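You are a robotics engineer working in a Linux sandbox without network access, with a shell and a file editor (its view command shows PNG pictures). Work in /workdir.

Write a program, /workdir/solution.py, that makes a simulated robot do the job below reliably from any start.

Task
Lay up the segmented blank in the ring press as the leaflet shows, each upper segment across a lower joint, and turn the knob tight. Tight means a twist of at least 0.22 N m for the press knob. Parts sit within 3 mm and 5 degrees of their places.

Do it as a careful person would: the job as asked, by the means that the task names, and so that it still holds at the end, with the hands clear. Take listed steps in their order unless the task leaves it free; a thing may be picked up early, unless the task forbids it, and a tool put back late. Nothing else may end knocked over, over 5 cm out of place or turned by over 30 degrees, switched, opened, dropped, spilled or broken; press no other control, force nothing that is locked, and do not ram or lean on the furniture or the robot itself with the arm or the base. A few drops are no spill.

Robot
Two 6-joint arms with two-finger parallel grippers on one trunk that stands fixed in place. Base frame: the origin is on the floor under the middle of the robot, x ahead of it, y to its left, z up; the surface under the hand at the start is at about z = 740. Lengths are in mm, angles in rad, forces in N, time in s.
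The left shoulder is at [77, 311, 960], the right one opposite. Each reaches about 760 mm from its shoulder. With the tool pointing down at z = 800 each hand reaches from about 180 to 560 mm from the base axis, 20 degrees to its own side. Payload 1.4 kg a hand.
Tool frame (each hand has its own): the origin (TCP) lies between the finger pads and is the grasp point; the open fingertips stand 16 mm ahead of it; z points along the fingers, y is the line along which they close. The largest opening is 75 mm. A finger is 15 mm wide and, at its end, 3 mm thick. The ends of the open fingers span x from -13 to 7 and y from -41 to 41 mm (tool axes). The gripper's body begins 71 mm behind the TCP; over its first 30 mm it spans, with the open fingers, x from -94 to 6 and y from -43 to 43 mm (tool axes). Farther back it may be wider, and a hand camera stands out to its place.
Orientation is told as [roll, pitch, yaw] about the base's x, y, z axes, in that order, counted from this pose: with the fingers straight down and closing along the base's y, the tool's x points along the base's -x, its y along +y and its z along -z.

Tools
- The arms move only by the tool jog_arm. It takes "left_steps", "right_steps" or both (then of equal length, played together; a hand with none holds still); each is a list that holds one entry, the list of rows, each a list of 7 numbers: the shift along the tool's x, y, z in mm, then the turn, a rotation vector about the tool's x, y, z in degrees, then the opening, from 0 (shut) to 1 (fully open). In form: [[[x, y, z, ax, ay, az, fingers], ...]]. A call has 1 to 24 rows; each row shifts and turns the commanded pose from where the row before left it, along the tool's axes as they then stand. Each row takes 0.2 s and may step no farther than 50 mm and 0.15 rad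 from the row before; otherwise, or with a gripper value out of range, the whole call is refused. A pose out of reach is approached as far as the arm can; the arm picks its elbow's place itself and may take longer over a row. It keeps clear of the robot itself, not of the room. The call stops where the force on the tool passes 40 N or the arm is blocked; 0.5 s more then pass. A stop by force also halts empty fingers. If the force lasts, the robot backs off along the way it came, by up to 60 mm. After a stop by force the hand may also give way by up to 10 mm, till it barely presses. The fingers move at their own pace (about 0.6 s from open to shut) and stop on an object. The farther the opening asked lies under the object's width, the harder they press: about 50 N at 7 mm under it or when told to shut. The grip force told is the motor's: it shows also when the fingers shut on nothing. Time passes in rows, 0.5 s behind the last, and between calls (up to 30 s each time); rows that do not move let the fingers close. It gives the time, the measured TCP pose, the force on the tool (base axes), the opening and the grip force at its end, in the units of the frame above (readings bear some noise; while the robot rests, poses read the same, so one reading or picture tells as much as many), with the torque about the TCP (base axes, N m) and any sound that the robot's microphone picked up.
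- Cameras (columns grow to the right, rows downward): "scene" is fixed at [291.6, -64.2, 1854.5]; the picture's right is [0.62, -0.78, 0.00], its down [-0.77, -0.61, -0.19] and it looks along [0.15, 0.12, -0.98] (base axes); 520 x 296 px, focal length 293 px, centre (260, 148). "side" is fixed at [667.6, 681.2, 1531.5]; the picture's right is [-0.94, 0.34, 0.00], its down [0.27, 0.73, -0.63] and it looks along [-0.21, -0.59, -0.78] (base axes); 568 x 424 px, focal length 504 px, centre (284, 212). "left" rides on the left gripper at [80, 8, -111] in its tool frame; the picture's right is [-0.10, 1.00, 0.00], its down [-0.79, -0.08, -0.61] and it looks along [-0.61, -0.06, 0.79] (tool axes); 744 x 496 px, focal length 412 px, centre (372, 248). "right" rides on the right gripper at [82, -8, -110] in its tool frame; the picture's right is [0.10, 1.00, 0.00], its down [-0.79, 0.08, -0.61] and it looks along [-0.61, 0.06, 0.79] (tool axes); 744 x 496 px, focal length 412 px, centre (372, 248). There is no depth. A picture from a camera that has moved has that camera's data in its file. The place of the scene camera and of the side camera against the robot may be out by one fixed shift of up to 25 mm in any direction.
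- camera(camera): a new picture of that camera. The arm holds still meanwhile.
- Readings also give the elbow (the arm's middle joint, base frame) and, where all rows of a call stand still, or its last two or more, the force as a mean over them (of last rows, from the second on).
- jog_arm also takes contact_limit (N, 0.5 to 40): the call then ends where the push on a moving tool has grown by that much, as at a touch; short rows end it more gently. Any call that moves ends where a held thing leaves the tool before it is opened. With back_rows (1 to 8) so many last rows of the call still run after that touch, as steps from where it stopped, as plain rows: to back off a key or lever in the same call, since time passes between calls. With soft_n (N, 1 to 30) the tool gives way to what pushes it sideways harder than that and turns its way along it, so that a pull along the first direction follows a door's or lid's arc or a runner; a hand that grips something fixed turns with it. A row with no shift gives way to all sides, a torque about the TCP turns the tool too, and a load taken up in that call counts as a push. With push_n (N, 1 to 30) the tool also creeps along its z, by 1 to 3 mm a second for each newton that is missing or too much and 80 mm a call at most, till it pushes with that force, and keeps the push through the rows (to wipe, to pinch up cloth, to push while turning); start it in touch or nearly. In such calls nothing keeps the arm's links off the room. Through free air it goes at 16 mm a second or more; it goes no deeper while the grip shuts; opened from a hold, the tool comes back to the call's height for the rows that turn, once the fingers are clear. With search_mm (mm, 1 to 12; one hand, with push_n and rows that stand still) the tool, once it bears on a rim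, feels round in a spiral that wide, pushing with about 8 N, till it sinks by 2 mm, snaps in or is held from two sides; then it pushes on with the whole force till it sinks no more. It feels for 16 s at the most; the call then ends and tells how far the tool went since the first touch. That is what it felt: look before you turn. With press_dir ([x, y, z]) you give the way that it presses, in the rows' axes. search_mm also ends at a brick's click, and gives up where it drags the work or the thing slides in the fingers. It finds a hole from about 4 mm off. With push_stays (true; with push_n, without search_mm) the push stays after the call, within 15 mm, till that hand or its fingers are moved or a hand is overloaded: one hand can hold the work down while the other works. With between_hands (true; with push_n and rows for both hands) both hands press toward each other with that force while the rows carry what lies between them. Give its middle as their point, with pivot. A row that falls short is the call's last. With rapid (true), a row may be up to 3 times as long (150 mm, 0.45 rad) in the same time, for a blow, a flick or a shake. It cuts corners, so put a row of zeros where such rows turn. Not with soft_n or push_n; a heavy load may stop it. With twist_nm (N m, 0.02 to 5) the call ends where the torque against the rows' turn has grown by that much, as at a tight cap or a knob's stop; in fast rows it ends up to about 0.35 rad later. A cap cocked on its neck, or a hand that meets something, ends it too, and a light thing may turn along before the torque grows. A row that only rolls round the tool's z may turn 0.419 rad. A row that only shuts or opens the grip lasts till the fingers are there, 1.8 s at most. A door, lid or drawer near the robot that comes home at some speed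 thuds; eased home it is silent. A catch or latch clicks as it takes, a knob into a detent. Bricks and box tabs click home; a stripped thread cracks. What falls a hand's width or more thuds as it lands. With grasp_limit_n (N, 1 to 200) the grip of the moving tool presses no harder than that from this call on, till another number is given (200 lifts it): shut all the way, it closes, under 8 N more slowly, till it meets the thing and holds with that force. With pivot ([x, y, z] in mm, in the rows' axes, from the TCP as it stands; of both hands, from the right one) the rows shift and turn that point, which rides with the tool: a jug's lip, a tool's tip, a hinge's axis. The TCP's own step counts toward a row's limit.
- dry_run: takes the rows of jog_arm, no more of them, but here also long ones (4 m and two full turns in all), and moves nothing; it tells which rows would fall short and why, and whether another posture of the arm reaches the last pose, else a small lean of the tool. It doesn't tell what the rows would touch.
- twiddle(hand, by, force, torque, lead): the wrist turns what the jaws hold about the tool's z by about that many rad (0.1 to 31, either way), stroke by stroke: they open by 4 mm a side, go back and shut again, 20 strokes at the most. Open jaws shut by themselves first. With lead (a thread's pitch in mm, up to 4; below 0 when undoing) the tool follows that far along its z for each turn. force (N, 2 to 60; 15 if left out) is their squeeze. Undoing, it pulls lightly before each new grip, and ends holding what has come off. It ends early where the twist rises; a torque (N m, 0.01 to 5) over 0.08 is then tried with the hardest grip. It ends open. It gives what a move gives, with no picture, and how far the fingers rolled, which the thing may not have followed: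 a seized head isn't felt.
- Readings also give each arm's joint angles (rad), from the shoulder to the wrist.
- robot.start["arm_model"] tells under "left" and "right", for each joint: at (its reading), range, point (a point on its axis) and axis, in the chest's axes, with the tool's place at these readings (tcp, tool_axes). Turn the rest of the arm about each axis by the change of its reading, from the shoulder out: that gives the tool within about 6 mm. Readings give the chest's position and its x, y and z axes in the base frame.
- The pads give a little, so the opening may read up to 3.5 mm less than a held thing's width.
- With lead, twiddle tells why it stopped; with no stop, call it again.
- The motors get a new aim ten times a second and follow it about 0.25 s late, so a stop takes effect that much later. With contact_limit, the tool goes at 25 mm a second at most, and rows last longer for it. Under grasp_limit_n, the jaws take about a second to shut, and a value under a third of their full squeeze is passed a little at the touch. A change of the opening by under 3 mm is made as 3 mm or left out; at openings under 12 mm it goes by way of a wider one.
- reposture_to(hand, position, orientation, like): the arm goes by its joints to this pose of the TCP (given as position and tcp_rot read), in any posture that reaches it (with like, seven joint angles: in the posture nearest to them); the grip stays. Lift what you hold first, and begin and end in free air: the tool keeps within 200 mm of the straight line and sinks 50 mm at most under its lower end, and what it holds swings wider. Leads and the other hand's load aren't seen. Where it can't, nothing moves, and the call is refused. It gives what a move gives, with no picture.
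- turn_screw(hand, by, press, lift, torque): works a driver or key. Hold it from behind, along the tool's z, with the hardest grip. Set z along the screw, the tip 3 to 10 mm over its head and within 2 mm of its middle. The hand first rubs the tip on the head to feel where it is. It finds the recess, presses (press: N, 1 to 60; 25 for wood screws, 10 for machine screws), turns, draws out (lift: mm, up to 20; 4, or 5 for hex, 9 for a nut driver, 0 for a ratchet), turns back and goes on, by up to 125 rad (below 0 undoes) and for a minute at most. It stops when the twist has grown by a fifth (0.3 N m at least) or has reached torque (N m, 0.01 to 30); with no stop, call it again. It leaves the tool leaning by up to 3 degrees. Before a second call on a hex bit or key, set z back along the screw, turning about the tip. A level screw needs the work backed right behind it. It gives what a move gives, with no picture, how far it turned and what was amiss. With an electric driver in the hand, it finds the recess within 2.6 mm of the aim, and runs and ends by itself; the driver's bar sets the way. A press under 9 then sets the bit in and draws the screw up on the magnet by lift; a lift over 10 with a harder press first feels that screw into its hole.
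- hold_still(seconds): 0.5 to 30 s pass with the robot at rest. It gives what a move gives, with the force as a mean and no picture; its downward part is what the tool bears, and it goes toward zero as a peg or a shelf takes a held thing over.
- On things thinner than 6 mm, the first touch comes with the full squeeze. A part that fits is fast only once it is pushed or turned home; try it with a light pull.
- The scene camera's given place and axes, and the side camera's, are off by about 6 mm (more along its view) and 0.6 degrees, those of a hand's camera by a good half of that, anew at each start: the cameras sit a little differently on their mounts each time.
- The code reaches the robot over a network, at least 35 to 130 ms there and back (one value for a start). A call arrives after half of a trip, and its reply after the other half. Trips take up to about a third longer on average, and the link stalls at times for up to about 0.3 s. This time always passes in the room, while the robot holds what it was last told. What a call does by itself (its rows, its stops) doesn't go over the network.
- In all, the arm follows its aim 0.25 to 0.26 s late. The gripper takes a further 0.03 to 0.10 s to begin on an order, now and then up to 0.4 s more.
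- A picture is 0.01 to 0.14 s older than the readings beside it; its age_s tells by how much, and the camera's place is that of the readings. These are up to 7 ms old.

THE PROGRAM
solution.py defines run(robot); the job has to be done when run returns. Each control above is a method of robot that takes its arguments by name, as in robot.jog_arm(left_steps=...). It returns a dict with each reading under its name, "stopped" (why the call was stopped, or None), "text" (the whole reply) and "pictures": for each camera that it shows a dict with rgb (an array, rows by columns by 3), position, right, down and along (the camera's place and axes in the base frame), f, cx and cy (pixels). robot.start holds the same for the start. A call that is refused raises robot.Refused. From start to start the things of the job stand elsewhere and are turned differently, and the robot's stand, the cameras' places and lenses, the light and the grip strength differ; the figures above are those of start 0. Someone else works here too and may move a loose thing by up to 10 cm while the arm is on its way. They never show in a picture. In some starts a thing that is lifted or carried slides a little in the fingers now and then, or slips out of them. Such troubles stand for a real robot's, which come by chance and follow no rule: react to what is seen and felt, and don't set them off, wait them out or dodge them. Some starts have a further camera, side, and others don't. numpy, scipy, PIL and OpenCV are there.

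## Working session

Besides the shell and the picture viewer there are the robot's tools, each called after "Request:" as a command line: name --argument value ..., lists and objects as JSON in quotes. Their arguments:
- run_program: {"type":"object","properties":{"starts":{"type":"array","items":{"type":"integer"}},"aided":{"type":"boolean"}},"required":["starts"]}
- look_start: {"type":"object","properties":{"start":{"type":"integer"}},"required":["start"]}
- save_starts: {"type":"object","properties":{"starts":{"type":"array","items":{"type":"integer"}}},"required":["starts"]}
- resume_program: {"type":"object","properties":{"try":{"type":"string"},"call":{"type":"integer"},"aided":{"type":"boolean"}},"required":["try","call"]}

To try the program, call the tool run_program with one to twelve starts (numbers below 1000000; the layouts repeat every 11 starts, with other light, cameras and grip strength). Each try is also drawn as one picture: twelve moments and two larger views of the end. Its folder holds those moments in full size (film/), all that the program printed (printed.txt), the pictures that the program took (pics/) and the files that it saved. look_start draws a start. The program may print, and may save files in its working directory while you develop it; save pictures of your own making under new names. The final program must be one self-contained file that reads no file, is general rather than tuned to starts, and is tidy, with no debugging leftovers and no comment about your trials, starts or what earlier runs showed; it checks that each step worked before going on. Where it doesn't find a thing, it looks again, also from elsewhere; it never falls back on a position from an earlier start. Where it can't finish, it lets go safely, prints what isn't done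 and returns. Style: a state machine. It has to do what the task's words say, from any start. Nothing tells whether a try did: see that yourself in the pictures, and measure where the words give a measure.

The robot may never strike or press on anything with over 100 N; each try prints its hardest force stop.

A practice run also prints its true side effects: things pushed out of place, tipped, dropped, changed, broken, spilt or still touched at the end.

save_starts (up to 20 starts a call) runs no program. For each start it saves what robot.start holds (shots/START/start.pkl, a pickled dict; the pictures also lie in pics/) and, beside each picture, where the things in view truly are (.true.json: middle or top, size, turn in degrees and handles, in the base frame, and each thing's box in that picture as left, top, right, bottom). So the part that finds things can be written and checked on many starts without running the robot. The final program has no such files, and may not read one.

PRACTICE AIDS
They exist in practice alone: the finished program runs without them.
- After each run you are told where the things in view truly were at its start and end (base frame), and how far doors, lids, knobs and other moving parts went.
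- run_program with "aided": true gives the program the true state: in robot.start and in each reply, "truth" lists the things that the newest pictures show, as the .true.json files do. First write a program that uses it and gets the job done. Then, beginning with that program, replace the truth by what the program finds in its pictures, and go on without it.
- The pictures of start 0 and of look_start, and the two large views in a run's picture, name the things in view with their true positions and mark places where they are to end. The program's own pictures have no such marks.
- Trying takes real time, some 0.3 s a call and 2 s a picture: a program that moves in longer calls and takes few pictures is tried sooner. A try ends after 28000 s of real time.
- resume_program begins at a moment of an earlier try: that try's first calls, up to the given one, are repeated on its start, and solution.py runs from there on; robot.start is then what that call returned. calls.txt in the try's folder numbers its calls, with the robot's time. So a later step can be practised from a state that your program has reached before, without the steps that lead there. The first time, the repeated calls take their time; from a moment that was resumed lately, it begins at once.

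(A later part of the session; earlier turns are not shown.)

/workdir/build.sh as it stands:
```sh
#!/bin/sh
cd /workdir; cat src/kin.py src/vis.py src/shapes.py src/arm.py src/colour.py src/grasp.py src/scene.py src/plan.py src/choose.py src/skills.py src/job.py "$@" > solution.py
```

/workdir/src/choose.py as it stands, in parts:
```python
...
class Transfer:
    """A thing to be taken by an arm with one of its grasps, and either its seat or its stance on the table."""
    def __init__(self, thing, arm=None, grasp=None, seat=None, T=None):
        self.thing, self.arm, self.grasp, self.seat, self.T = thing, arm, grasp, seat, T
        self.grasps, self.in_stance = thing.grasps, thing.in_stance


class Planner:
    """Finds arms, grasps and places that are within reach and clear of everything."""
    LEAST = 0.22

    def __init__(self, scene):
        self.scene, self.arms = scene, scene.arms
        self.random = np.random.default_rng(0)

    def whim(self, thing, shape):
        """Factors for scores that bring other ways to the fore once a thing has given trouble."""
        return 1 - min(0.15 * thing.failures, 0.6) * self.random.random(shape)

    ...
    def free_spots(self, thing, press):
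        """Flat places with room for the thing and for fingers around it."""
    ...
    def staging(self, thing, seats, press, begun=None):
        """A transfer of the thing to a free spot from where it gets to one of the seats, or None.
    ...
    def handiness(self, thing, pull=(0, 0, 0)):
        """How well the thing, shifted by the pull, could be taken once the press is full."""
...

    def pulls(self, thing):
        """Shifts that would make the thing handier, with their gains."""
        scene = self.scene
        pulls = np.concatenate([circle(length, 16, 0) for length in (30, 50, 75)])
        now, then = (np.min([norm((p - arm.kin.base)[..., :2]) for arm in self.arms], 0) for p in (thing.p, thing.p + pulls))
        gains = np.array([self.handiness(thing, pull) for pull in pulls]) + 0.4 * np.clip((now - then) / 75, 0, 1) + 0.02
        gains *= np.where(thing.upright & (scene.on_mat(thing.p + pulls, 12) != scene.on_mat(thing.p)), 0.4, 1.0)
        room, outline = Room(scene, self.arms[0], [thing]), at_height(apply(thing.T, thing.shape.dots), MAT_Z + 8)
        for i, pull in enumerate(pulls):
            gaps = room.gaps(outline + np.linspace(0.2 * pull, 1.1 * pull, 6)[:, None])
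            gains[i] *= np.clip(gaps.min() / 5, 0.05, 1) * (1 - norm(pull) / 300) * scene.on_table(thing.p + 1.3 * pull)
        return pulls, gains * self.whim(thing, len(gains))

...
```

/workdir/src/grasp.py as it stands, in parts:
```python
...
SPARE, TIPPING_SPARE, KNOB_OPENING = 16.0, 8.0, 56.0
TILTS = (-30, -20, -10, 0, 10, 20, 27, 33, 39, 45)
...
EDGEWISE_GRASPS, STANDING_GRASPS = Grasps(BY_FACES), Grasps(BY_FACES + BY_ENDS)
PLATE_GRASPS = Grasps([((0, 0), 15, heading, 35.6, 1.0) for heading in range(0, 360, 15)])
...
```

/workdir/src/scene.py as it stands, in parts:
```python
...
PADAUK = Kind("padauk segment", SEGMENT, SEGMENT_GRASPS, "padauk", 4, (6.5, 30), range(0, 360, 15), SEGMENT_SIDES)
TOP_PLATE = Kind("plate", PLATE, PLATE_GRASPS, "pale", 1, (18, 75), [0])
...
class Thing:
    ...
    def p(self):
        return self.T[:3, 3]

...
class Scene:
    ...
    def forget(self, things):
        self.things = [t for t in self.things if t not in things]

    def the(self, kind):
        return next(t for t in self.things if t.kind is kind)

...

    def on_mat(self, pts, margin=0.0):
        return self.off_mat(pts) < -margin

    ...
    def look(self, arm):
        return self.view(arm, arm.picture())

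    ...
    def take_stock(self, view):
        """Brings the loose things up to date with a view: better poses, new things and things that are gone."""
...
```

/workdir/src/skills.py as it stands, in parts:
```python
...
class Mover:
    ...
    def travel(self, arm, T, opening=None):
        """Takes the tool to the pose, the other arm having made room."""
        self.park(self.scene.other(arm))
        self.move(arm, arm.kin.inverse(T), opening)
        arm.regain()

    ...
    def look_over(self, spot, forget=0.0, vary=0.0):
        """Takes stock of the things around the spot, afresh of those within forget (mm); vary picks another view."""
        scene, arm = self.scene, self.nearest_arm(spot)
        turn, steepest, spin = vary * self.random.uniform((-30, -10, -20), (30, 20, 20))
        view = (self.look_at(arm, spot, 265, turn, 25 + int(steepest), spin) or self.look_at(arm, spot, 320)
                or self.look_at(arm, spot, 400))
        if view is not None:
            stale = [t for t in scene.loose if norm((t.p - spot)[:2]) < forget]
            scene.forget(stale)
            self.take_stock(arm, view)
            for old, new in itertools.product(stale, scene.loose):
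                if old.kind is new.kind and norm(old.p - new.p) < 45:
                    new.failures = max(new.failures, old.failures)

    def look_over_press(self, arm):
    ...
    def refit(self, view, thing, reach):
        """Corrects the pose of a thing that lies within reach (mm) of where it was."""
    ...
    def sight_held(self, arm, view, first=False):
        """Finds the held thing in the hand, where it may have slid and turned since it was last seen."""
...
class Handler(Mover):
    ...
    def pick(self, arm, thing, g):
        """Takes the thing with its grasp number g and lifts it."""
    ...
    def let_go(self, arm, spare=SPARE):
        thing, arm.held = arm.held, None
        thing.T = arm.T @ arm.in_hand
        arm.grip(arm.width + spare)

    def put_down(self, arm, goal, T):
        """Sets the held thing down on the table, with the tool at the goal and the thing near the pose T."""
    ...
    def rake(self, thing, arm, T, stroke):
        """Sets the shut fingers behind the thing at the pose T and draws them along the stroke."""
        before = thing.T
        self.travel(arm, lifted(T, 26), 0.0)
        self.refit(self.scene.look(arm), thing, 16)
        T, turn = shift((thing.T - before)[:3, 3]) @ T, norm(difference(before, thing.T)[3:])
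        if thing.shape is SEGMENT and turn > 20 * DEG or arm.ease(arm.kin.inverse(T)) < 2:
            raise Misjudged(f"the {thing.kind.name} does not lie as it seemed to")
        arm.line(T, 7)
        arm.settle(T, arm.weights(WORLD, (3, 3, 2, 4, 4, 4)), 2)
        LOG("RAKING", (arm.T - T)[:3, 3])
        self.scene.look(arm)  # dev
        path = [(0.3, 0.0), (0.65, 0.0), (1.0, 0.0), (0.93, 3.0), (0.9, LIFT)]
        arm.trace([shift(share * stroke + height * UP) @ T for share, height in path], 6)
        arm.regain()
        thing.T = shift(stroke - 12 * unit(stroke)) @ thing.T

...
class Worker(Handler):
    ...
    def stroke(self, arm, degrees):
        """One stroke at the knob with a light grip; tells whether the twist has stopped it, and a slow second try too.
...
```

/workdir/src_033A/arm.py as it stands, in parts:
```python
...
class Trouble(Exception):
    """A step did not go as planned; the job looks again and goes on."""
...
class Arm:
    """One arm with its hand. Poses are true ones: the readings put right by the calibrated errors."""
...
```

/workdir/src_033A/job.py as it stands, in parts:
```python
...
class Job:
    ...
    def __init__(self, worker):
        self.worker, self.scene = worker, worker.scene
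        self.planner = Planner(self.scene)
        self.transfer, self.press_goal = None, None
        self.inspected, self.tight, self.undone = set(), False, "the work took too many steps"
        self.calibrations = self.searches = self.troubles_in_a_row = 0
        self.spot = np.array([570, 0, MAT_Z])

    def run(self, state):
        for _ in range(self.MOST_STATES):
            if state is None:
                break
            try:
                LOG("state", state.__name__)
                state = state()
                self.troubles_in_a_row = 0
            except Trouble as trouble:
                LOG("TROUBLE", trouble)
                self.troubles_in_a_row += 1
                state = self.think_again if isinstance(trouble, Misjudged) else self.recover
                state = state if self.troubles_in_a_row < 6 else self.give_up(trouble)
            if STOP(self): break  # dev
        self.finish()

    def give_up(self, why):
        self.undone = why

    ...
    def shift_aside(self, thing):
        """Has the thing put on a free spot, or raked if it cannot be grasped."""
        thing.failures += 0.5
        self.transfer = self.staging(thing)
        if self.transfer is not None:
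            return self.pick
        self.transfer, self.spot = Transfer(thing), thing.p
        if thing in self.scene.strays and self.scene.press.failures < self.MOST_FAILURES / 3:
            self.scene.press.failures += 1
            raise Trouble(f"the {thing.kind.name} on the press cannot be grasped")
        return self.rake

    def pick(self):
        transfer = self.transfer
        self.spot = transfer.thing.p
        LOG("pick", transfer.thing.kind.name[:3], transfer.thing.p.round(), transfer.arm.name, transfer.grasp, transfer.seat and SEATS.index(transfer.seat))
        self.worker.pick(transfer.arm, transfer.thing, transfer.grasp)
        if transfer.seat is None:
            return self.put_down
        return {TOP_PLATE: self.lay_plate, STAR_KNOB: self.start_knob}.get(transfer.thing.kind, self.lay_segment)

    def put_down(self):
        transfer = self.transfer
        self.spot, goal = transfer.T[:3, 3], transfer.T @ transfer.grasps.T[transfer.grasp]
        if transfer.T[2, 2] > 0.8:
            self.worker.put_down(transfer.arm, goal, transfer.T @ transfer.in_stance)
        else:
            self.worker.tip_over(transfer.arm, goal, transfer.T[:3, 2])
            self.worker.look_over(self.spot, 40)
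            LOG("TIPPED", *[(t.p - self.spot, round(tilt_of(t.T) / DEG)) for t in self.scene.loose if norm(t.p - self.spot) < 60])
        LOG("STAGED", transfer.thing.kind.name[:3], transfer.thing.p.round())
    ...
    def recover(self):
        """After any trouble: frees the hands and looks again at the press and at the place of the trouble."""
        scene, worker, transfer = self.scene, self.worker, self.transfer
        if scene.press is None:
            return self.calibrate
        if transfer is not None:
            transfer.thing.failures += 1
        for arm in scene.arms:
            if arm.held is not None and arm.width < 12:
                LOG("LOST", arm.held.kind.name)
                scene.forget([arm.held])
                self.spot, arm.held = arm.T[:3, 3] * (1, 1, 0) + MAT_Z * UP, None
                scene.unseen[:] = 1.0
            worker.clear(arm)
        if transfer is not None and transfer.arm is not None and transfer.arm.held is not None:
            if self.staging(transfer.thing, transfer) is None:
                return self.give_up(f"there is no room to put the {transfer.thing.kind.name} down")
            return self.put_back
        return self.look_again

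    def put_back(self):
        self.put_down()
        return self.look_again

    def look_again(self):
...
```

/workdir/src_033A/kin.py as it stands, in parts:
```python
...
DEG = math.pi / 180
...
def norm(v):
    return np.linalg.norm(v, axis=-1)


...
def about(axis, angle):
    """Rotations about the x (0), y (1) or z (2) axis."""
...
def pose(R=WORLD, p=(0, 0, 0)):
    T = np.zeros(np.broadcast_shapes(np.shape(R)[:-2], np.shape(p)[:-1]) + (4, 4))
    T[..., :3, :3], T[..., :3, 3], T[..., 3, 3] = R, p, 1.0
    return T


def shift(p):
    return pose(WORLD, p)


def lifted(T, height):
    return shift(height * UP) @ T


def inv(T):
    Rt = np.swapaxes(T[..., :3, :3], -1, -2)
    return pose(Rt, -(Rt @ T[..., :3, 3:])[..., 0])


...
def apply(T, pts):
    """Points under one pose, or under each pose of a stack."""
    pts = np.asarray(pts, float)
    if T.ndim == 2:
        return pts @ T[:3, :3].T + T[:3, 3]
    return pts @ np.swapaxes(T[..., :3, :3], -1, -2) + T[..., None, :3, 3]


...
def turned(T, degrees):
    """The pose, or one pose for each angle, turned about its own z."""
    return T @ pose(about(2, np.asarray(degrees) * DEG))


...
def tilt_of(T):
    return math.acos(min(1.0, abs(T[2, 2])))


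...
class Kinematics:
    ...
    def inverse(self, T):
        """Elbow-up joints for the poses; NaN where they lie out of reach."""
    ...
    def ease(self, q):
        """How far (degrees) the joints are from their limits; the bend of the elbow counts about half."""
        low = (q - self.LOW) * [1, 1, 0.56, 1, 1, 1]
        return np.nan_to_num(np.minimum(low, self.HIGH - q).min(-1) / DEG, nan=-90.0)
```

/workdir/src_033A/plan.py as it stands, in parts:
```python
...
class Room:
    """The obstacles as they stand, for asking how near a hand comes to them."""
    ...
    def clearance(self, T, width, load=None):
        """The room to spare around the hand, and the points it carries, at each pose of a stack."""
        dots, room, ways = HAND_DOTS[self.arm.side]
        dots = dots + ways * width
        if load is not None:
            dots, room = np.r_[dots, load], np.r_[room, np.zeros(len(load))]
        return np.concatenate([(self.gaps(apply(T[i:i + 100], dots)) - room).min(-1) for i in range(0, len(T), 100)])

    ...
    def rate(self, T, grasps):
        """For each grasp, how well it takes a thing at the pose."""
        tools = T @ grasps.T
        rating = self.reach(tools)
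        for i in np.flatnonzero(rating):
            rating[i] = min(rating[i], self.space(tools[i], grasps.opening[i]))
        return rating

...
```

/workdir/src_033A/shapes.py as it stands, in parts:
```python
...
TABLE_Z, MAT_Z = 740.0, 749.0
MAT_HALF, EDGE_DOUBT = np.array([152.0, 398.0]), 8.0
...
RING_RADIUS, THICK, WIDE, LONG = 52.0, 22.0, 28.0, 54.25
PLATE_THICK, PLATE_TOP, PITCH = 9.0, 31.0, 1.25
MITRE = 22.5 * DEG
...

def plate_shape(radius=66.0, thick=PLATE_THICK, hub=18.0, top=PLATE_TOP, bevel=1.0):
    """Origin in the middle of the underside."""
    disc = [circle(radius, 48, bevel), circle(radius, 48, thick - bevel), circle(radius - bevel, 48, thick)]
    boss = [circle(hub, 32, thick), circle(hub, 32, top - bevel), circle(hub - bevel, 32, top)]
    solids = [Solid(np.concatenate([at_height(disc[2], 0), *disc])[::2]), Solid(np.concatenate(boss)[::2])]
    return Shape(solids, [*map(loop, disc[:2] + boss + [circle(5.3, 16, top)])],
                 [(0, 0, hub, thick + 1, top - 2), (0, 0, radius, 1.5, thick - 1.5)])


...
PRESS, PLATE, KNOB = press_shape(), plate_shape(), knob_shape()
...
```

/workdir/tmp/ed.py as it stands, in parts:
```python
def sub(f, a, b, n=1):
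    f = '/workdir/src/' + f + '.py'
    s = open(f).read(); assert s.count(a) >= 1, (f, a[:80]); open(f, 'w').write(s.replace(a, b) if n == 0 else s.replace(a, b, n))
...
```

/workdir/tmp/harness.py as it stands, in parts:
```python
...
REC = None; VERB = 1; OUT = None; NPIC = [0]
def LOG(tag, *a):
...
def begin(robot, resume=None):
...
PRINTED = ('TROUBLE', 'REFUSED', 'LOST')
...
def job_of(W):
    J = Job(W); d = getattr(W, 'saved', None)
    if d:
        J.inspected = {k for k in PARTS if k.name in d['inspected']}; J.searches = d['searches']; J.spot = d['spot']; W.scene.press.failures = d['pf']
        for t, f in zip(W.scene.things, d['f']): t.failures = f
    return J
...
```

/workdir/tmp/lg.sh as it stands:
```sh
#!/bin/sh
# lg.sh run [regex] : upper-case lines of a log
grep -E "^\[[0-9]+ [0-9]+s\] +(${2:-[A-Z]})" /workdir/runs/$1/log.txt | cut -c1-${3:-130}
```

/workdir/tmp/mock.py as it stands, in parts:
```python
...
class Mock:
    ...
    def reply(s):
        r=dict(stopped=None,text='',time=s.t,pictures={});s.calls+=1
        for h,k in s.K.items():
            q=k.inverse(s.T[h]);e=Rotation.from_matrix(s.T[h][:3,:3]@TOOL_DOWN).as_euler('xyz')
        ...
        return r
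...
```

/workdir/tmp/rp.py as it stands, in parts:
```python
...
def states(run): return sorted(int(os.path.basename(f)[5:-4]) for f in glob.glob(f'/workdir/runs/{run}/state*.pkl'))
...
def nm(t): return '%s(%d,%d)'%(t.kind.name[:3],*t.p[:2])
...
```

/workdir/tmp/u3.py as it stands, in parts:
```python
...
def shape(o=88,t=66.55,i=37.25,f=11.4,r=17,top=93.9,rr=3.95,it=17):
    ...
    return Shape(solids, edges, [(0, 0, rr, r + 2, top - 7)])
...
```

Request:
resume_program --try "035_start41" --call 229

```text
start 41: the program ran to its end; ended at 504 s after 36 calls; force stops 0; side effects: none; picture: runs/042_start41/film.png
truly, at the start (base frame, mm): ring press middle [570.0, -50.0, 796.0], turned -90.0 degrees; walnut segment middle [434.0, -9.0, 760.0], turned -101.0 degrees; walnut segment middle [339.0, 91.0, 751.0], turned 126.0 degrees; walnut segment middle [348.0, 303.0, 751.0], turned 25.0 degrees; walnut segment middle [459.0, 374.0, 754.0], turned -4.0 degrees; walnut segment middle [525.0, -205.0, 760.0], turned -90.0 degrees; walnut segment middle [393.0, -122.0, 751.0], turned 110.0 degrees; walnut segment middle [294.0, -342.0, 751.0], turned 107.0 degrees; walnut segment middle [464.0, -441.0, 760.0], turned 102.0 degrees; maple segment middle [698.0, 91.0, 760.0], turned -76.0 degrees; maple segment middle [578.0, 111.0, 760.0], turned 39.0 degrees; maple segment middle [557.0, 204.0, 760.0], turned -18.0 degrees; maple segment middle [621.0, 323.0, 760.0], turned 140.0 degrees; padauk segment middle [740.0, -106.0, 754.0], turned -91.0 degrees; padauk segment middle [689.0, -217.0, 760.0], turned 80.0 degrees; padauk segment middle [525.0, -290.0, 760.0], turned -90.0 degrees
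truly, at the end (base frame, mm): ring press middle [492.0, -73.0, 796.0], turned -89.0 degrees; walnut segment middle [336.0, -10.0, 751.0], turned -104.0 degrees; walnut segment middle [339.0, 91.0, 751.0], turned 126.0 degrees; walnut segment middle [348.0, 303.0, 751.0], turned 25.0 degrees; walnut segment middle [475.0, 192.0, 760.0], turned 33.0 degrees; walnut segment middle [525.0, -205.0, 760.0], turned -90.0 degrees; walnut segment middle [336.0, -109.0, 751.0], turned 135.0 degrees; walnut segment middle [294.0, -342.0, 751.0], turned 107.0 degrees; walnut segment middle [464.0, -441.0, 760.0], turned 101.0 degrees; maple segment middle [494.0, 105.0, 760.0], turned -31.0 degrees; maple segment middle [578.0, 111.0, 760.0], turned 39.0 degrees; maple segment middle [557.0, 204.0, 760.0], turned -18.0 degrees; maple segment middle [621.0, 323.0, 760.0], turned 140.0 degrees; padauk segment middle [737.0, -215.0, 754.0], turned -91.0 degrees; padauk segment middle [593.0, -207.0, 760.0], turned 60.0 degrees; padauk segment middle [525.0, -290.0, 760.0], turned -90.0 degrees
[ 742.  -211.8  753.1]
tilt 46
refit [ 3.7  1.4 -0.9]
[-0.5 -1.9 -1.3]
0 [ 4.2 -1.  -3.7]
7 [-1.5 -0.9 -3.4]
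14 [-9.5 -1.7 -3.5]
22 [-21.3  -2.8 -12.4]
32 [-31.2  -2.3 -11.4]
after topple [ 742.  -212.4  753.5] 87
tilt 45
refit [ 3.5  1.9 -1.3]
[ 0.2 -1.8 -0.6]
0 [ 7.5 -0.6 -4. ]
7 [ 1.3 -1.  -4.2]
14 [-7.8 -1.6 -3.7]
22 [-23.4  -1.5 -19.6]
32 [-32.3  -1.5 -18.2]
after topple [ 741.7 -211.9  753.6] 88
```

```bash
cd /workdir && sed -n 1,166p src/scene.py; cat tmp/ed.py; diff src_033A/grasp.py src/grasp.py; diff src_033A/skills.py src/skills.py
```

```text
# --------------------------------------------------------------------------- what stands where

class Kind:
    """A sort of thing: shape, grasps, colour, number, the radii of its patch in a picture, and the ways it lies."""

    def __init__(self, name, shape, grasps, material, number, radii, yaws, sides=()):
        self.name, self.shape, self.grasps = name, shape, grasps
        self.material, self.number, self.radii = material, number, radii
        self.upright = about(2, np.array(yaws) * DEG)
        self.rests = np.concatenate([self.upright] + [about(2, np.array(turns) * DEG) @ R for R, turns in sides])


SEGMENT_SIDES = [(about(0, -90 * DEG), range(0, 180, 15)), (about(0, 90 * DEG), range(0, 180, 15)),
                 (about(1, 90 * DEG) @ about(2, MITRE), range(0, 360, 20))]
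SEGMENT_ASKEW = np.concatenate([about(2, np.arange(0, 360, 20) * DEG) @ about(1, math.acos(1 - k / 50)) @ about(2, 2.4 * k)
                                for k in range(51)])
WALNUT = Kind("walnut segment", SEGMENT, SEGMENT_GRASPS, "walnut", 8, (7.5, 30), range(0, 360, 15), SEGMENT_SIDES)
MAPLE = Kind("maple segment", SEGMENT, SEGMENT_GRASPS, "pale", 4, (6.5, 26), range(0, 360, 15), SEGMENT_SIDES)
PADAUK = Kind("padauk segment", SEGMENT, SEGMENT_GRASPS, "padauk", 4, (6.5, 30), range(0, 360, 15), SEGMENT_SIDES)
TOP_PLATE = Kind("plate", PLATE, PLATE_GRASPS, "pale", 1, (18, 75), [0])
STAR_KNOB = Kind("knob", KNOB, KNOB_GRASPS, "black", 1, (7, 26), range(0, 60, 15),
                 [(about(0, 27 * DEG), range(0, 360, 30))])
RING_PRESS = Kind("press", PRESS, ROD_GRASPS, "pale", 1, (24, 100), (0, 22))
PARTS = [TOP_PLATE, PADAUK, WALNUT, MAPLE, STAR_KNOB]


class Seat:
    """The place of a part in the press's frame, and how far it is under the rod's end; layers count from the trough up."""

    def __init__(self, kind, layer, degrees=0.0):
        self.kind, self.layer = kind, layer
        if kind.shape is SEGMENT:
            self.T = pose(about(2, degrees * DEG)) @ pose(about(2, -90 * DEG), (RING_RADIUS, 0, BED + THICK * (layer + 0.5)))
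        else:
            self.T = shift((BED + 2 * THICK + PLATE_TOP * (layer - 2)) * UP)
        self.travel = ROD_TOP - self.T[2, 3]

    def near(self, along=0.0, out=0.0, up=0.0, tip=0.0, end=0.0):
        """A pose beside the seat, with the outer edge raised by tip and the right end lowered by end (degrees)."""
        return self.T @ pose(about(0, tip * DEG) @ about(1, end * DEG), (along, out, up))

    def adjoins(self, other):
        return other is not self and other.layer == self.layer and norm(other.T[:3, 3] - self.T[:3, 3]) < 45


# The leaflet's steps; angles count anticlockwise from the side of the press that is farthest from the robot.
LEAFLET = [[Seat(WALNUT, 0, 0)], [Seat(WALNUT, 0, a) for a in (45, 90, 135)],
           [Seat(WALNUT, 0, a) for a in (180, 225, 270, 315)],
           [Seat(MAPLE, 1, 22.5 + a) for a in (0, 90, 180, 270)],
           [Seat(PADAUK, 1, 67.5 + a) for a in (0, 90, 180, 270)],
           [Seat(TOP_PLATE, 2)], [Seat(STAR_KNOB, 3)]]


class Thing:
    """A thing with its pose, the trust in that pose, and its seat in the press once it is laid."""

    def __init__(self, kind, T, trust=0.0):
        self.kind, self.shape, self.T, self.trust = kind, kind.shape, T, trust
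        self.seat = None
        self.failures = 0

    @property
    def p(self):
        return self.T[:3, 3]

    @property
    def body(self):
        return self.shape.solids, self.T, 0.5

    @property
    def upright(self):
        return self.T[2, 2] > 0.8

    @property
    def on_edge(self):
        return self.shape is SEGMENT and not self.upright

    @property
    def grasps(self):
        if self.on_edge:
            return STANDING_GRASPS if self.T[2, 1] < -0.9 else EDGEWISE_GRASPS
        return self.kind.grasps

    @property
    def stance(self):
        """The frame of its grasps: level for a segment on edge or one that leans in the press."""
        if self.on_edge:
            across = self.T[:3, 2]
            along = unit(np.cross(across, UP))
            return pose(np.c_[along, across, np.cross(along, across)], self.p)
        if self.shape is SEGMENT and self.p[2] > MAT_Z + 18 and self.T[2, 2] > 0.93:
            return pose(about(2, yaw_of(self.T)), self.p)
        return self.T

    @property
    def in_stance(self):
        """Its pose in that frame once the fingers have squared it up."""
        return inv(self.stance) @ self.T if self.on_edge else np.eye(4)


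class Scene:
    """The arms, the press with what is laid in it, the loose parts and the furniture around them."""

    def __init__(self, robot):
        self.arms = [Arm(robot, "left"), Arm(robot, "right")]
        self.press, self.things, self.first_sighting = None, [], None
        self.maybe_askew = set()
        self.home = pose(WORLD, (570, 0, MAT_Z))
        self.given = self.home
        self.grid = np.mgrid[225:751:25, -550:551:25, 0:1].reshape(3, -1).T.astype(float)
        self.unseen = np.ones(len(self.grid))

    @property
    def spots(self):
        """Points all over the part of the table where things may lie."""
        return self.grid + (0, self.home[1, 3], MAT_Z + 10)

    @property
    def mat(self):
        """The mat as a body that hides the feet of things behind it."""
        return [MAT], self.home, 0.0

    @property
    def loose(self):
        held = [arm.held for arm in self.arms]
        return [t for t in self.things if t.seat is None and t not in held]

    @property
    def laid(self):
        return [t for t in self.things if t.seat is not None]

    @property
    def strays(self):
        """The things that lie on the press, but not in a seat."""
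        return [t for t in self.loose if norm((t.p - self.press.p)[:2]) < 92]

    def open_seats(self, seats):
        taken = [t.seat for t in self.things]
        return [seat for seat in seats if seat not in taken]

    def next_seats(self):
        """The seats that may be filled now; the lower ring grows from its ends, so that only its last gap is tight."""
        seats = next(filter(None, map(self.open_seats, LEAFLET)), [])
        return [s for s in seats if s.layer == 0 and any(s.adjoins(t.seat) for t in self.laid)] or seats

    def seats_for(self, stray, seats):
        """Of the seats, the one that is nearest to the stray, unless another stray is in its way."""
        places = np.array([apply(self.press.T, seat.T[:3, 3]) for seat in seats])
        nearest = norm(places - stray.p).argmin()
        return [] if any(norm(t.p - places[nearest]) < 34 for t in self.strays if t is not stray) else [seats[nearest]]

    def forget(self, things):
        self.things = [t for t in self.things if t not in things]

    def the(self, kind):
        return next(t for t in self.things if t.kind is kind)

    def other(self, arm):
        return self.arms[arm is self.arms[0]]

    def off_mat(self, pts):
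        """How far the points are beyond the mat's edge."""
        return (np.abs(pts[..., :2] - self.home[:2, 3]) - MAT_HALF).max(-1)

def sub(f, a, b, n=1):
    f = '/workdir/src/' + f + '.py'
    s = open(f).read(); assert s.count(a) >= 1, (f, a[:80]); open(f, 'w').write(s.replace(a, b) if n == 0 else s.replace(a, b, n))
def between(f, a, b, new):
    """replace from the start of a up to (not including) b; b None = end of file"""
    f = '/workdir/src/' + f + '.py'
    s = open(f).read(); i = s.index(a); j = len(s) if b is None else s.index(b, i + 1); open(f, 'w').write(s[:i] + new + s[j:])
12c12
<     A hold is (centre, height of the fingertips, heading, width, merit); the tool may be tilted in each.
---
>     A hold is (centre, height of the fingertips, heading, width, merit), and then its tilts if they are not the usual ones.
17c17
<                    for centre, tips, heading, width, merit in holds for tilt in TILTS]
---
>                    for centre, tips, heading, width, merit, *tilts in holds for tilt in tilts or TILTS]
30c30,33
< EDGEWISE_GRASPS = Grasps([((0, 0), tips, heading, THICK, 0.8 + tips / 20) for tips in (1, 4) for heading in (0, 180)])
---
> # A segment on edge is taken by its faces; one that stands on its outer side also by its ends, which reaches farther.
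> BY_FACES = [((0, 0), tips, heading, THICK, 0.8 + tips / 20) for tips in (1, 4) for heading in (0, 180)]
> BY_ENDS = [((0, -5 * way), 5, 90 * way, 38.5, 0.7, 42, 47, 50, 52) for way in (1, -1)]
> EDGEWISE_GRASPS, STANDING_GRASPS = Grasps(BY_FACES), Grasps(BY_FACES + BY_ENDS)
274c274
<         self.let_go(arm, TIPPING_SPARE)
---
>         self.let_go(arm, TIPPING_SPARE if arm.width < WIDE else SPARE + 4)
293c293,294
<         if thing.shape is SEGMENT and norm(difference(before, thing.T)[3:]) > 20 * DEG:
---
>         T, turn = shift((thing.T - before)[:3, 3]) @ T, norm(difference(before, thing.T)[3:])
>         if thing.shape is SEGMENT and turn > 20 * DEG or arm.ease(arm.kin.inverse(T)) < 2:
295d295
<         T = shift((thing.T - before)[:3, 3]) @ T
297a298,299
>         LOG("RAKING", (arm.T - T)[:3, 3])
>         self.scene.look(arm)  # dev
```

```bash
cd /workdir/tmp && cp ../src_033A/grasp.py ../src/grasp.py && python3 - <<'EOF'
from ed import *
sub('scene','''        if self.on_edge:
            return STANDING_GRASPS if self.T[2, 1] < -0.9 else EDGEWISE_GRASPS
        return self.kind.grasps
''','''        return EDGEWISE_GRASPS if self.on_edge else self.kind.grasps
''')
sub('skills','self.let_go(arm, TIPPING_SPARE if arm.width < WIDE else SPARE + 4)','self.let_go(arm, TIPPING_SPARE)')
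sub('scene','''    def on_mat(self, pts''','''    def behind_mat(self, p):
        return p[0] > self.home[0, 3] + MAT_HALF[0] and abs(p[1] - self.home[1, 3]) < MAT_HALF[1] + 20

    def on_mat(self, pts''')
sub('shapes','PLATE_THICK, PLATE_TOP, PITCH = 9.0, 31.0, 1.25','PLATE_RADIUS, PLATE_THICK, PLATE_TOP, PITCH = 66.0, 9.0, 31.0, 1.25')
sub('shapes','def plate_shape(radius=66.0,','def plate_shape(radius=PLATE_RADIUS,')
sub('choose','''    LEAST = 0.22
''','''    LEAST, HOOK_STROKE = 0.22, np.array([-75.0, 0, 0])
''')
sub('choose','''    def pulls(self, thing):''','''    def hook(self, plate, thing):
        """A transfer of the plate to where it hangs upright behind the thing, to draw it in; or None."""
        scene, back = self.scene, apply(thing.T, thing.shape.corners)[:, 0].max()
        T = pose(about(1, -90 * DEG), (back + 6 + PLATE_THICK, thing.p[1], MAT_Z + 4 + PLATE_RADIUS))
        best = (0.08, None)
        for arm in self.arms:
            room = Room(scene, arm, [plate])
            draws = np.minimum(*(room.rate(at, PLATE_GRASPS) for at in (T, shift(self.HOOK_STROKE) @ T))).reshape(-1, len(TILTS))
            scores = np.minimum(Room(scene, arm).rate(plate.stance, PLATE_GRASPS).reshape(draws.shape), draws.max(0))
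            scores *= self.whim(thing, scores.shape)
            heading, tilt = np.unravel_index(scores.argmax(), scores.shape)
            if scores.max() > best[0]:
                turn = (draws[:, tilt].argmax() - heading) * 360 / len(draws)
                best = (scores.max(), Transfer(plate, arm, scores.argmax(), T=turned(T, turn)))
        return best[1]

    def pulls(self, thing):''')
sub('skills','''        """Sets the shut fingers behind the thing at the pose T and draws them along the stroke."""
        before = thing.T
        self.travel(arm, lifted(T, 26), 0.0)
        self.refit(self.scene.look(arm), thing, 16)
''','''        """Sets the shut fingers, or what they hold, behind the thing at the pose T and draws them along the stroke."""
        before = thing.T
        self.travel(arm, lifted(T, 26), 0.0)
        view = self.scene.look(arm)
        if arm.held is not None:
            self.sight_held(arm, view)
        self.refit(view, thing, 16)
''')
sub('skills','''            scene.forget(stale)
            self.take_stock(arm, view)
            for old, new in itertools.product(stale, scene.loose):
                if old.kind is new.kind and norm(old.p - new.p) < 45:
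''','''            scene.forget(stale)
            known = scene.loose
            self.take_stock(arm, view)
            for old, new in itertools.product(stale, scene.loose):
                if new not in known and old.kind is new.kind and norm(old.p - new.p) < 100:
''')
sub('job','''        self.transfer, self.press_goal = None, None
''','''        self.transfer, self.press_goal, self.hooked = None, None, None
''')
sub('job','''                state = self.think_again if isinstance(trouble, Misjudged) else self.recover
''','''                harmless = isinstance(trouble, Misjudged) and all(arm.held is None for arm in self.scene.arms)
                state = self.think_again if harmless else self.recover
''')
sub('job','''            raise Trouble(f"the {thing.kind.name} on the press cannot be grasped")
        return self.rake
''','''            raise Trouble(f"the {thing.kind.name} on the press cannot be grasped")
        return self.take_hook if self.scene.behind_mat(thing.p) else self.rake

    def take_hook(self):
        """Takes up the plate as a hook for a thing behind the mat's edge, which fingers would only ride over."""
        self.hooked = self.transfer.thing
        plate = next((t for t in self.scene.loose if t.kind is TOP_PLATE and t is not self.hooked), None)
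        transfer = plate and self.planner.hook(plate, self.hooked)
        if transfer is None:
            return self.shift_aside(plate) if plate and plate.failures < self.hooked.failures / 2 + 1 else self.rake
        self.transfer, self.spot = transfer, plate.p
        self.worker.pick(transfer.arm, plate, transfer.grasp)
        return self.hook

    def hook(self):
        arm, self.spot = self.transfer.arm, self.hooked.p
        LOG("HOOK", arm.name, self.transfer.grasp, self.spot)
        self.worker.rake(self.hooked, arm, self.transfer.T @ inv(arm.in_hand), self.planner.HOOK_STROKE)
        self.spot = self.hooked.p
        return self.put_back
''')
sub('job','''        if transfer is not None and transfer.arm is not None and transfer.arm.held is not None:
            if self.staging(transfer.thing, transfer) is None:
                return self.give_up(f"there is no room to put the {transfer.thing.kind.name} down")
            return self.put_back
        return self.look_again

    def put_back(self):
        self.put_down()
        return self.look_again
''','''        return self.look_again if all(arm.held is None for arm in scene.arms) else self.put_back

    def put_back(self):
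        transfer, spot = self.transfer, self.spot
        if self.staging(transfer.thing, transfer) is None:
            return self.give_up(f"there is no room to put the {transfer.thing.kind.name} down")
        self.put_down()
        self.spot = spot
        return self.look_again
''')
EOF
cat rp.py | head -50; cat > h1.py <<'EOF'
from rp import *
import time
for run,k in (('035_start41',229),)+tuple(('033_start41',k) for k in states('033_start41')[:14:2]):
    W=state(run,k);S=W.scene;P=Planner(S)
    t=max([t for t in S.things if t.kind is PADAUK], key=lambda t: t.p[0]);pl=[t for t in S.things if t.kind is TOP_PLATE]
    if not pl: continue
    t0=time.time();tr=P.hook(pl[0],t);print(run,k,t.p,S.behind_mat(t.p),pl[0].p,S.press.p,round(time.time()-t0,1),tr and (tr.arm.name,tr.grasp//10*15,TILTS[tr.grasp%10],tr.arm.kin.inverse(tr.T@PLATE_GRASPS.T[tr.grasp])/DEG))
EOF
cd .. && ./build.sh tmp/harness.py && cd tmp && python3 h1.py
```

```text
import sys;sys.path.insert(0,'/workdir/tmp')
from dev import *
use('kin','vis','shapes','arm','colour','grasp','scene','plan','choose','skills','job')
exec(open('/workdir/tmp/harness.py').read())
def LOG(*a): pass
class R0:
    Refused=Exception
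    def __init__(s,st): s.start=st
def state(run,k):
    f=f'/workdir/runs/{run}/state{k}.pkl';return begin(R0(pickle.load(open(f,'rb'))['start']),f)
def states(run): return sorted(int(os.path.basename(f)[5:-4]) for f in glob.glob(f'/workdir/runs/{run}/state*.pkl'))
def view_of(W,run,k,width=0.0):
    name,f=callpics(run)[k];pic=load_pic(f);S=W.scene;a=S.arms[name=='right'];o=S.other(a)
    a.joints=a.told.inverse(camera_pose(pic)@inv(a.told_mount));a.width=width
    o.joints=o.kin.inverse(tool_pose((290,470*o.side,950),35*o.side,10))
    return S.view(a,pic)
def nm(t): return '%s(%d,%d)'%(t.kind.name[:3],*t.p[:2])
def draw(im,view,things,sc=1,col=(0,255,0)):
    for t in things:
        o=Outline(view,t.shape,t.T,[],4.0)
        if len(o): dots(im,o.seen_at(t.T)[0],sc,col)
    return im
035_start41 229 [ 742.  -211.8  753.1] True [ 708.4 -404.4  745.9] [500.5 -65.1 748.3] 0.1 None
033_start41 56 [743.1 -95.2 754. ] True [ 726.3 -384.2  748. ] [578.5 -44.1 749. ] 0.2 None
033_start41 88 [743.1 -95.2 754. ] True [ 726.3 -384.2  748. ] [578.5 -44.1 749. ] 0.2 None
033_start41 111 [ 746.5 -101.6  753.7] True [ 726.3 -384.2  748. ] [500.8 -69.6 750.4] 0.1 None
033_start41 150 [ 746.5 -101.6  753.7] True [ 726.3 -384.2  748. ] [500.8 -69.6 750.4] 0.1 None
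```

```bash
cd /workdir/tmp && sh lg.sh 035_start41 "RAKE|NOW|STAGED|TROUBLE|pick" 140 2>/dev/null | tail -30; cd /workdir/tmp; cat > h1.py <<'EOF'
from rp import *
import time
for run,k in (('035_start41',229),('033_start41',150)):
    W=state(run,k);S=W.scene;P=Planner(S)
    t=max([t for t in S.things if t.kind is PADAUK], key=lambda t: t.p[0]);pl=S.the(TOP_PLATE)
    print('plate',pl.p,tilt_of(pl.T)/DEG,P.handiness(pl)); r=P.rake(pl); print(r and (r[0].name,r[2],tilt_of(r[1])/DEG))
    T = pose(about(1, -90 * DEG), (apply(t.T, t.shape.corners)[:, 0].max() + 15, t.p[1], MAT_Z + 70))
    room=Room(S,S.arms[1],[pl]);print(TILTS,np.minimum(*(room.rate(at, PLATE_GRASPS) for at in (T, shift(P.HOOK_STROKE) @ T))).reshape(-1, len(TILTS)).max(0))
    for x in (700,680,660,640,600):
        pl.T=shift((x,-380,749))
        t0=time.time();tr=P.hook(pl,t);print(x,t.p,round(time.time()-t0,1),round(P.handiness(pl),2),tr and (tr.arm.name,tr.grasp//10*15,TILTS[tr.grasp%10],tr.arm.kin.inverse(tr.T@PLATE_GRASPS.T[tr.grasp])/DEG))
EOF
python3 h1.py
```

```text
[186 355s] RAKE pad [ 741. -105.  753.] 88 right [  0. -88.] 63
[197 376s]   NOW (array([  6.4, -51. ,  -0. ]), 87)
[197 376s] RAKE pad [ 748. -156.  753.] 87 right [-16. -40.] 63
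[208 399s]   NOW (array([-4. , -9.1, -0.1]), 88)
[208 399s] RAKE pad [ 744. -165.  753.] 88 right [  0. -82.] 58
[219 423s]   NOW (array([  2.5, -30.4,  -0.2]), 88)
[219 423s] RAKE pad [ 746. -195.  753.] 88 right [-14. -34.] 63
[229 443s]   NOW (array([ -4.4, -16.7,  -0.1]), 88)
[229 443s] RAKE pad [ 742. -212.  753.] 88 right [-77.   0.] 47
[240 470s]   NOW (array([-141. ,   10.1,    6. ]), 1) (array([-7. , -4.1,  7.8]), 22)
[240 470s] RAKE pad [ 735. -216.  761.] 22 right [-71. -29.] 47
[243 478s] TROUBLE the padauk segment does not lie as it seemed to
plate [ 708.4 -404.4  745.9] 0.6407358771689756 0.518341115367934
('right', array([-26.2, -26.2,   0. ]), 52.0)
(-30, -20, -10, 0, 10, 20, 27, 33, 39, 45) [1.  1.  0.7 0.  0.  0.  0.  0.  0.  0. ]
700 [ 742.  -211.8  753.1] 0.1 0.83 None
680 [ 742.  -211.8  753.1] 0.1 1.0 None
660 [ 742.  -211.8  753.1] 0.1 1.0 None
640 [ 742.  -211.8  753.1] 0.1 1.0 None
600 [ 742.  -211.8  753.1] 0.1 1.0 ('right', np.int64(105), -30, array([ -3.4,  80.6,  56.9, -38.7,  32.2,  72.2]))
plate [ 726.3 -384.2  748. ] 0.3060887874392804 0.0
('right', array([-40.3, -40.3,   0. ]), 58.00000000000001)
(-30, -20, -10, 0, 10, 20, 27, 33, 39, 45) [0.9 0.  1.  0.2 0.7 0.  0.  0.  0.  0. ]
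700 [ 746.5 -101.6  753.7] 0.1 0.83 None
680 [ 746.5 -101.6  753.7] 0.1 1.0 None
660 [ 746.5 -101.6  753.7] 0.1 1.0 None
640 [ 746.5 -101.6  753.7] 0.1 1.0 None
600 [ 746.5 -101.6  753.7] 0.2 1.0 ('right', np.int64(105), -30, array([  9. ,  77.9,  52.9, -25.6,  17. ,  58.9]))
```

```bash
cd /workdir/tmp; cat > h1.py <<'EOF'
from rp import *
import time
for run,k in (('035_start41',229),('033_start41',150)):
    W=state(run,k);S=W.scene;P=Planner(S);a=S.arms[1]
    t=max([t for t in S.things if t.kind is PADAUK], key=lambda t: t.p[0]);pl=S.the(TOP_PLATE)
    room=Room(S,a,[pl])
    for pitch in (90,78):
      T = pose(about(1, -pitch * DEG), (apply(t.T, t.shape.corners)[:, 0].max() + 15+66*math.cos(pitch*DEG), t.p[1], MAT_Z + 70))
      for j in (3,5,7,9):
        tools=T@PLATE_GRASPS.T[j::10];e0=a.ease(a.kin.inverse(tools));e1=a.ease(a.kin.inverse(shift(P.HOOK_STROKE)@tools));i=np.minimum(e0,e1).argmax()
        print(pitch,TILTS[j],i*15,e0[i].round(),e1[i].round(),a.kin.inverse(tools[i])/DEG,room.clearance(np.array([tools[i],shift(P.HOOK_STROKE)@tools[i]]),52))
    for x,y in ((660,-360),(620,-330),(580,-330),(540,-330)):
        pl.T=shift((x,y,749));print(x,Room(S,a).rate(pl.stance,PLATE_GRASPS).reshape(24,10).max(0))
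EOF
python3 h1.py
```

```text
90 0 30 30.0 14.0 [ 12.   74.4  73.1 -57.4 -12.  -30. ] [-17.7 -17.7]
90 20 105 13.0 13.0 [   7.8   76.9   75.4  -57.2   11.5 -105.2] [-5.1 -7.4]
90 33 270 25.0 14.0 [ 15.7  83.4  63.2 -56.6 -48.7  90. ] [ 1.7 -3. ]
90 45 270 16.0 20.0 [ 18.6  89.8  48.2 -48.  -63.6  90. ] [-0.  -7.2]
78 0 285 29.0 32.0 [  4.8  71.8  70.1 -39.9  -4.7  76. ] [23.  16.7]
78 20 90 30.0 29.0 [  7.5  72.3  72.1 -42.8  12.7 -88.4] [23.  17.3]
78 33 90 29.0 29.0 [  3.1  73.4  70.  -41.8  29.9 -89.2] [21.3 17.9]
78 45 90 24.0 28.0 [ -0.5  77.1  62.4 -37.4  45.5 -90.1] [21.3 19.7]
660 [0.  0.  0.  0.  0.  0.  0.  0.7 1.  1. ]
620 [0.3 0.2 0.  0.  0.  0.1 1.  1.  1.  1. ]
580 [1.  0.9 0.7 0.5 0.  1.  1.  1.  1.  1. ]
540 [1. 1. 1. 1. 1. 1. 1. 1. 1. 1.]
90 0 0 22.0 22.0 [ 20.7  79.7  59.  -48.7 -20.7   0. ] [-25. -25.]
90 20 270 18.0 19.0 [ 22.7  88.3  51.6 -49.9 -42.7  90. ] [10.3 -4.7]
90 33 90 24.0 14.0 [ 14.9  84.1  61.6 -55.7  18.1 -90. ] [ 7.9 -0.9]
90 45 90 22.0 16.0 [ 11.   85.8  57.4 -53.2  34.  -90. ] [ 7.  -0.5]
78 0 285 21.0 36.0 [ 16.   77.6  57.1 -32.2 -15.6  78.4] [23.  20.7]
78 20 90 21.0 32.0 [ 18.5  79.1  56.8 -34.6   1.8 -86.2] [21.4  5.2]
78 33 90 22.0 32.0 [ 14.4  78.5  58.7 -36.7  18.9 -86.9] [21.2 20.2]
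78 45 90 20.0 31.0 [ 10.7  81.2  53.8 -34.7  34.5 -87.3] [20.4 20.6]
660 [0.  0.  0.  0.  0.  0.  0.  0.7 1.  1. ]
620 [0.3 0.2 0.  0.  0.  0.1 1.  1.  1.  1. ]
580 [1.  0.9 0.7 0.5 0.  1.  1.  1.  1.  1. ]
540 [1. 1. 1. 1. 1. 1. 1. 1. 1. 1.]
```

```bash
cd /workdir/tmp && python3 - <<'EOF'
from ed import *
sub('choose','''        T = pose(about(1, -90 * DEG), (back + 6 + PLATE_THICK, thing.p[1], MAT_Z + 4 + PLATE_RADIUS))
''','''        T = pose(about(1, -80 * DEG), (back + 6, thing.p[1], MAT_Z + 8)) @ shift((PLATE_RADIUS, 0, -PLATE_THICK))
''')
EOF
cat > h1.py <<'EOF'
from rp import *
import time
for run,k in (('035_start41',229),('033_start41',150)):
    W=state(run,k);S=W.scene;P=Planner(S)
    t=max([t for t in S.things if t.kind is PADAUK], key=lambda t: t.p[0]);pl=S.the(TOP_PLATE)
    for T in (pl.T,shift((690,-380,749)),shift((600,-380,749))):
        pl.T=T
        t0=time.time();tr=P.hook(pl,t);print(pl.p,t.p,round(time.time()-t0,1),round(P.handiness(pl),2),tr and (tr.arm.name,tr.grasp//10*15,TILTS[tr.grasp%10],tr.arm.kin.inverse(tr.T@PLATE_GRASPS.T[tr.grasp])/DEG,tr.T[:3,3],apply(tr.T,PLATE.corners).min(0)))
EOF
python3 h1.py; cat > res.py <<'EOF'
RESUME='/workdir/runs/035_start41/state229.pkl'
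_trace = Arm.trace
def run(robot):
    W = begin(robot, RESUME); J = job_of(W); S = W.scene; arm = S.arms[1]
    t = max([t for t in S.things if t.kind is PADAUK], key=lambda t: t.p[0])
    global PRINTED; PRINTED += ('HOOK', 'RAKING', 'held', 'refit', 'STAGED', 'state', 'NOW')
    J.transfer = Transfer(t); state = J.take_hook
    while state.__name__ != 'choose':
        LOG('state', state.__name__); state = state()
        print('force', REC.reply['right_wrist_force'])
    print([(x.p.round(), round(tilt_of(x.T) / DEG)) for x in S.things if x.kind is PADAUK])
EOF
cd .. && ./build.sh tmp/harness.py tmp/res.py && python3 -c "import solution"
```

```text
[ 708.4 -404.4  745.9] [ 742.  -211.8  753.1] 0.1 0.52 ('right', np.int64(0), 45, array([ -0.5,  77.4,  63.8, -41.1,  45.5, -90.1]), array([ 780.2, -211.8,  820.4]), array([ 746.7, -277.8,  755.6]))
[ 690. -380.  749.] [ 742.  -211.8  753.1] 0.1 1.0 ('right', np.int64(0), 45, array([ -0.5,  77.4,  63.8, -41.1,  45.5, -90.1]), array([ 780.2, -211.8,  820.4]), array([ 746.7, -277.8,  755.6]))
[ 600. -380.  749.] [ 742.  -211.8  753.1] 0.1 1.0 ('right', np.int64(0), 27, array([  5.2,  73.1,  72.8, -46.3,  21.9, -89. ]), array([ 780.2, -211.8,  820.4]), array([ 746.7, -277.8,  755.6]))
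[ 726.3 -384.2  748. ] [ 746.5 -101.6  753.7] 0.1 0.0 None
[ 690. -380.  749.] [ 746.5 -101.6  753.7] 0.1 1.0 ('right', np.int64(0), 45, array([ 10.8,  81.4,  55.4, -38.2,  34.4, -87.7]), array([ 785.3, -101.6,  820.4]), array([ 751.8, -167.6,  755.6]))
[ 600. -380.  749.] [ 746.5 -101.6  753.7] 0.1 1.0 ('right', np.int64(0), 27, array([ 16.6,  81.5,  59.1, -48.3,   9.4, -72.5]), array([ 785.3, -101.6,  820.4]), array([ 751.8, -167.6,  755.6]))
```

Request:
resume_program --try "035_start41" --call 229

```text
start 41: the program crashed; ended at 478 s after 18 calls; force stops 0; side effects: blank plate is still touched; picture: runs/043_start41/film.png
truly, at the start (base frame, mm): ring press middle [570.0, -50.0, 796.0], turned -90.0 degrees; walnut segment middle [434.0, -9.0, 760.0], turned -101.0 degrees; walnut segment middle [339.0, 91.0, 751.0], turned 126.0 degrees; walnut segment middle [348.0, 303.0, 751.0], turned 25.0 degrees; walnut segment middle [459.0, 374.0, 754.0], turned -4.0 degrees; walnut segment middle [525.0, -205.0, 760.0], turned -90.0 degrees; walnut segment middle [393.0, -122.0, 751.0], turned 110.0 degrees; walnut segment middle [294.0, -342.0, 751.0], turned 107.0 degrees; walnut segment middle [464.0, -441.0, 760.0], turned 102.0 degrees; maple segment middle [698.0, 91.0, 760.0], turned -76.0 degrees; maple segment middle [578.0, 111.0, 760.0], turned 39.0 degrees; maple segment middle [557.0, 204.0, 760.0], turned -18.0 degrees; maple segment middle [621.0, 323.0, 760.0], turned 140.0 degrees; padauk segment middle [740.0, -106.0, 754.0], turned -91.0 degrees; padauk segment middle [689.0, -217.0, 760.0], turned 80.0 degrees; padauk segment middle [525.0, -290.0, 760.0], turned -90.0 degrees
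truly, at the end (base frame, mm): ring press middle [492.0, -73.0, 796.0], turned -89.0 degrees; walnut segment middle [336.0, -10.0, 751.0], turned -104.0 degrees; walnut segment middle [339.0, 91.0, 751.0], turned 126.0 degrees; walnut segment middle [348.0, 303.0, 751.0], turned 25.0 degrees; walnut segment middle [475.0, 192.0, 760.0], turned 33.0 degrees; walnut segment middle [525.0, -205.0, 760.0], turned -90.0 degrees; walnut segment middle [336.0, -109.0, 751.0], turned 135.0 degrees; walnut segment middle [294.0, -342.0, 751.0], turned 107.0 degrees; walnut segment middle [464.0, -441.0, 760.0], turned 101.0 degrees; maple segment middle [494.0, 105.0, 760.0], turned -31.0 degrees; maple segment middle [578.0, 111.0, 760.0], turned 39.0 degrees; maple segment middle [557.0, 204.0, 760.0], turned -18.0 degrees; maple segment middle [621.0, 323.0, 760.0], turned 140.0 degrees; padauk segment middle [706.0, -215.0, 760.0], turned -90.0 degrees; padauk segment middle [593.0, -207.0, 760.0], turned 60.0 degrees; padauk segment middle [525.0, -290.0, 760.0], turned -90.0 degrees
[229 443s] state take_hook
[232 447s] refit q0.68 s0.56 d[ 0.8  0.   1.  -0.1  0.   4.6]
[237 453s] held q0.78 s0.94 d[ 0.2 -0.  -0.7 -0.   0.1  0.1]
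force [-7.3, 1.1, -1.8]
[237 453s] state hook
[237 453s] HOOK right 239 [ 742.  -211.8  753.1]
[241 463s] held q0.69 s0.93 d[ 0.   0.  -0.   0.   0.   0.1]
[241 463s] refit q0.65 s0.82 d[ 0.8  4.2 -5.2  2.7  2.   0.7]
[243 468s] RAKING [-0.1 -0.6  0.4]
force [-0.5, 0.3, 0.4]
[247 478s] state put_back
force [-0.5, 0.3, 0.4]
Traceback (most recent call last):
  File "solution.py", line 2824, in run
    while state.__name__ != 'choose':
          ^^^^^^^^^^^^^^
AttributeError: 'NoneType' object has no attribute '__name__'. Did you mean: '__ne__'?
```

```bash
cd /workdir/tmp && python3 - <<'EOF'
from ed import *
sub('choose','''        self.grasps, self.in_stance = thing.grasps, thing.in_stance
''','''        self.grasps, self.origin, self.in_stance = thing.grasps, thing.stance, thing.in_stance
''')
sub('job','''            return self.give_up(f"there is no room to put the {transfer.thing.kind.name} down")
''','''            transfer.T = transfer.origin
''')
EOF
cat > h2.py <<'EOF'
from rp import *
W=state('035_start41',229);S=W.scene;P=Planner(S);pl=S.the(TOP_PLATE)
print(pl.shape.radius,len(P.free_spots(pl,S.press.T)),[nm(t) for t in S.loose])
EOF
python3 h2.py; grep -n "TROUBLE" ../runs/033_start{35,36,38,39,44,45}/log.txt | cut -c1-200
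```

```text
67.57403347440496 0 ['map(583,117)', 'map(623,332)', 'kno(531,372)', 'wal(343,-3)', 'map(564,211)', 'wal(345,93)', 'wal(342,-110)', 'wal(350,310)', 'pad(534,-284)', 'wal(473,-438)', 'wal(529,-204)', 'wal(301,-342)', 'pad(542,-403)', 'pad(601,-201)', 'wal(478,197)', 'map(498,111)', 'pla(708,-404)', 'pad(741,-211)']
../runs/033_start35/log.txt:630:[664 1117s] TROUBLE the press is not where it was
../runs/033_start36/log.txt:207:[293 582s] TROUBLE the walnut segment is not where it was
../runs/033_start36/log.txt:736:[804 1340s] TROUBLE the press is not where it was
../runs/033_start38/log.txt:736:[833 1413s] TROUBLE the right arm does not reach that far
../runs/033_start39/log.txt:72:[145 328s] TROUBLE the plate is not where it was
../runs/033_start39/log.txt:257:[327 645s] TROUBLE the walnut segment is not where it was
../runs/033_start39/log.txt:769:[777 1300s] TROUBLE the plate is not where it was
../runs/033_start39/log.txt:816:[803 1359s] TROUBLE the plate is not where it was
../runs/033_start44/log.txt:1050:[942 1497s] TROUBLE the left arm stopped: stopped in row 10 (left hand): the force on the tool passed its limit at 40 N (the readings are from after the stop); the com
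../runs/033_start45/log.txt:80:[171 395s] TROUBLE the press is not where it was
```

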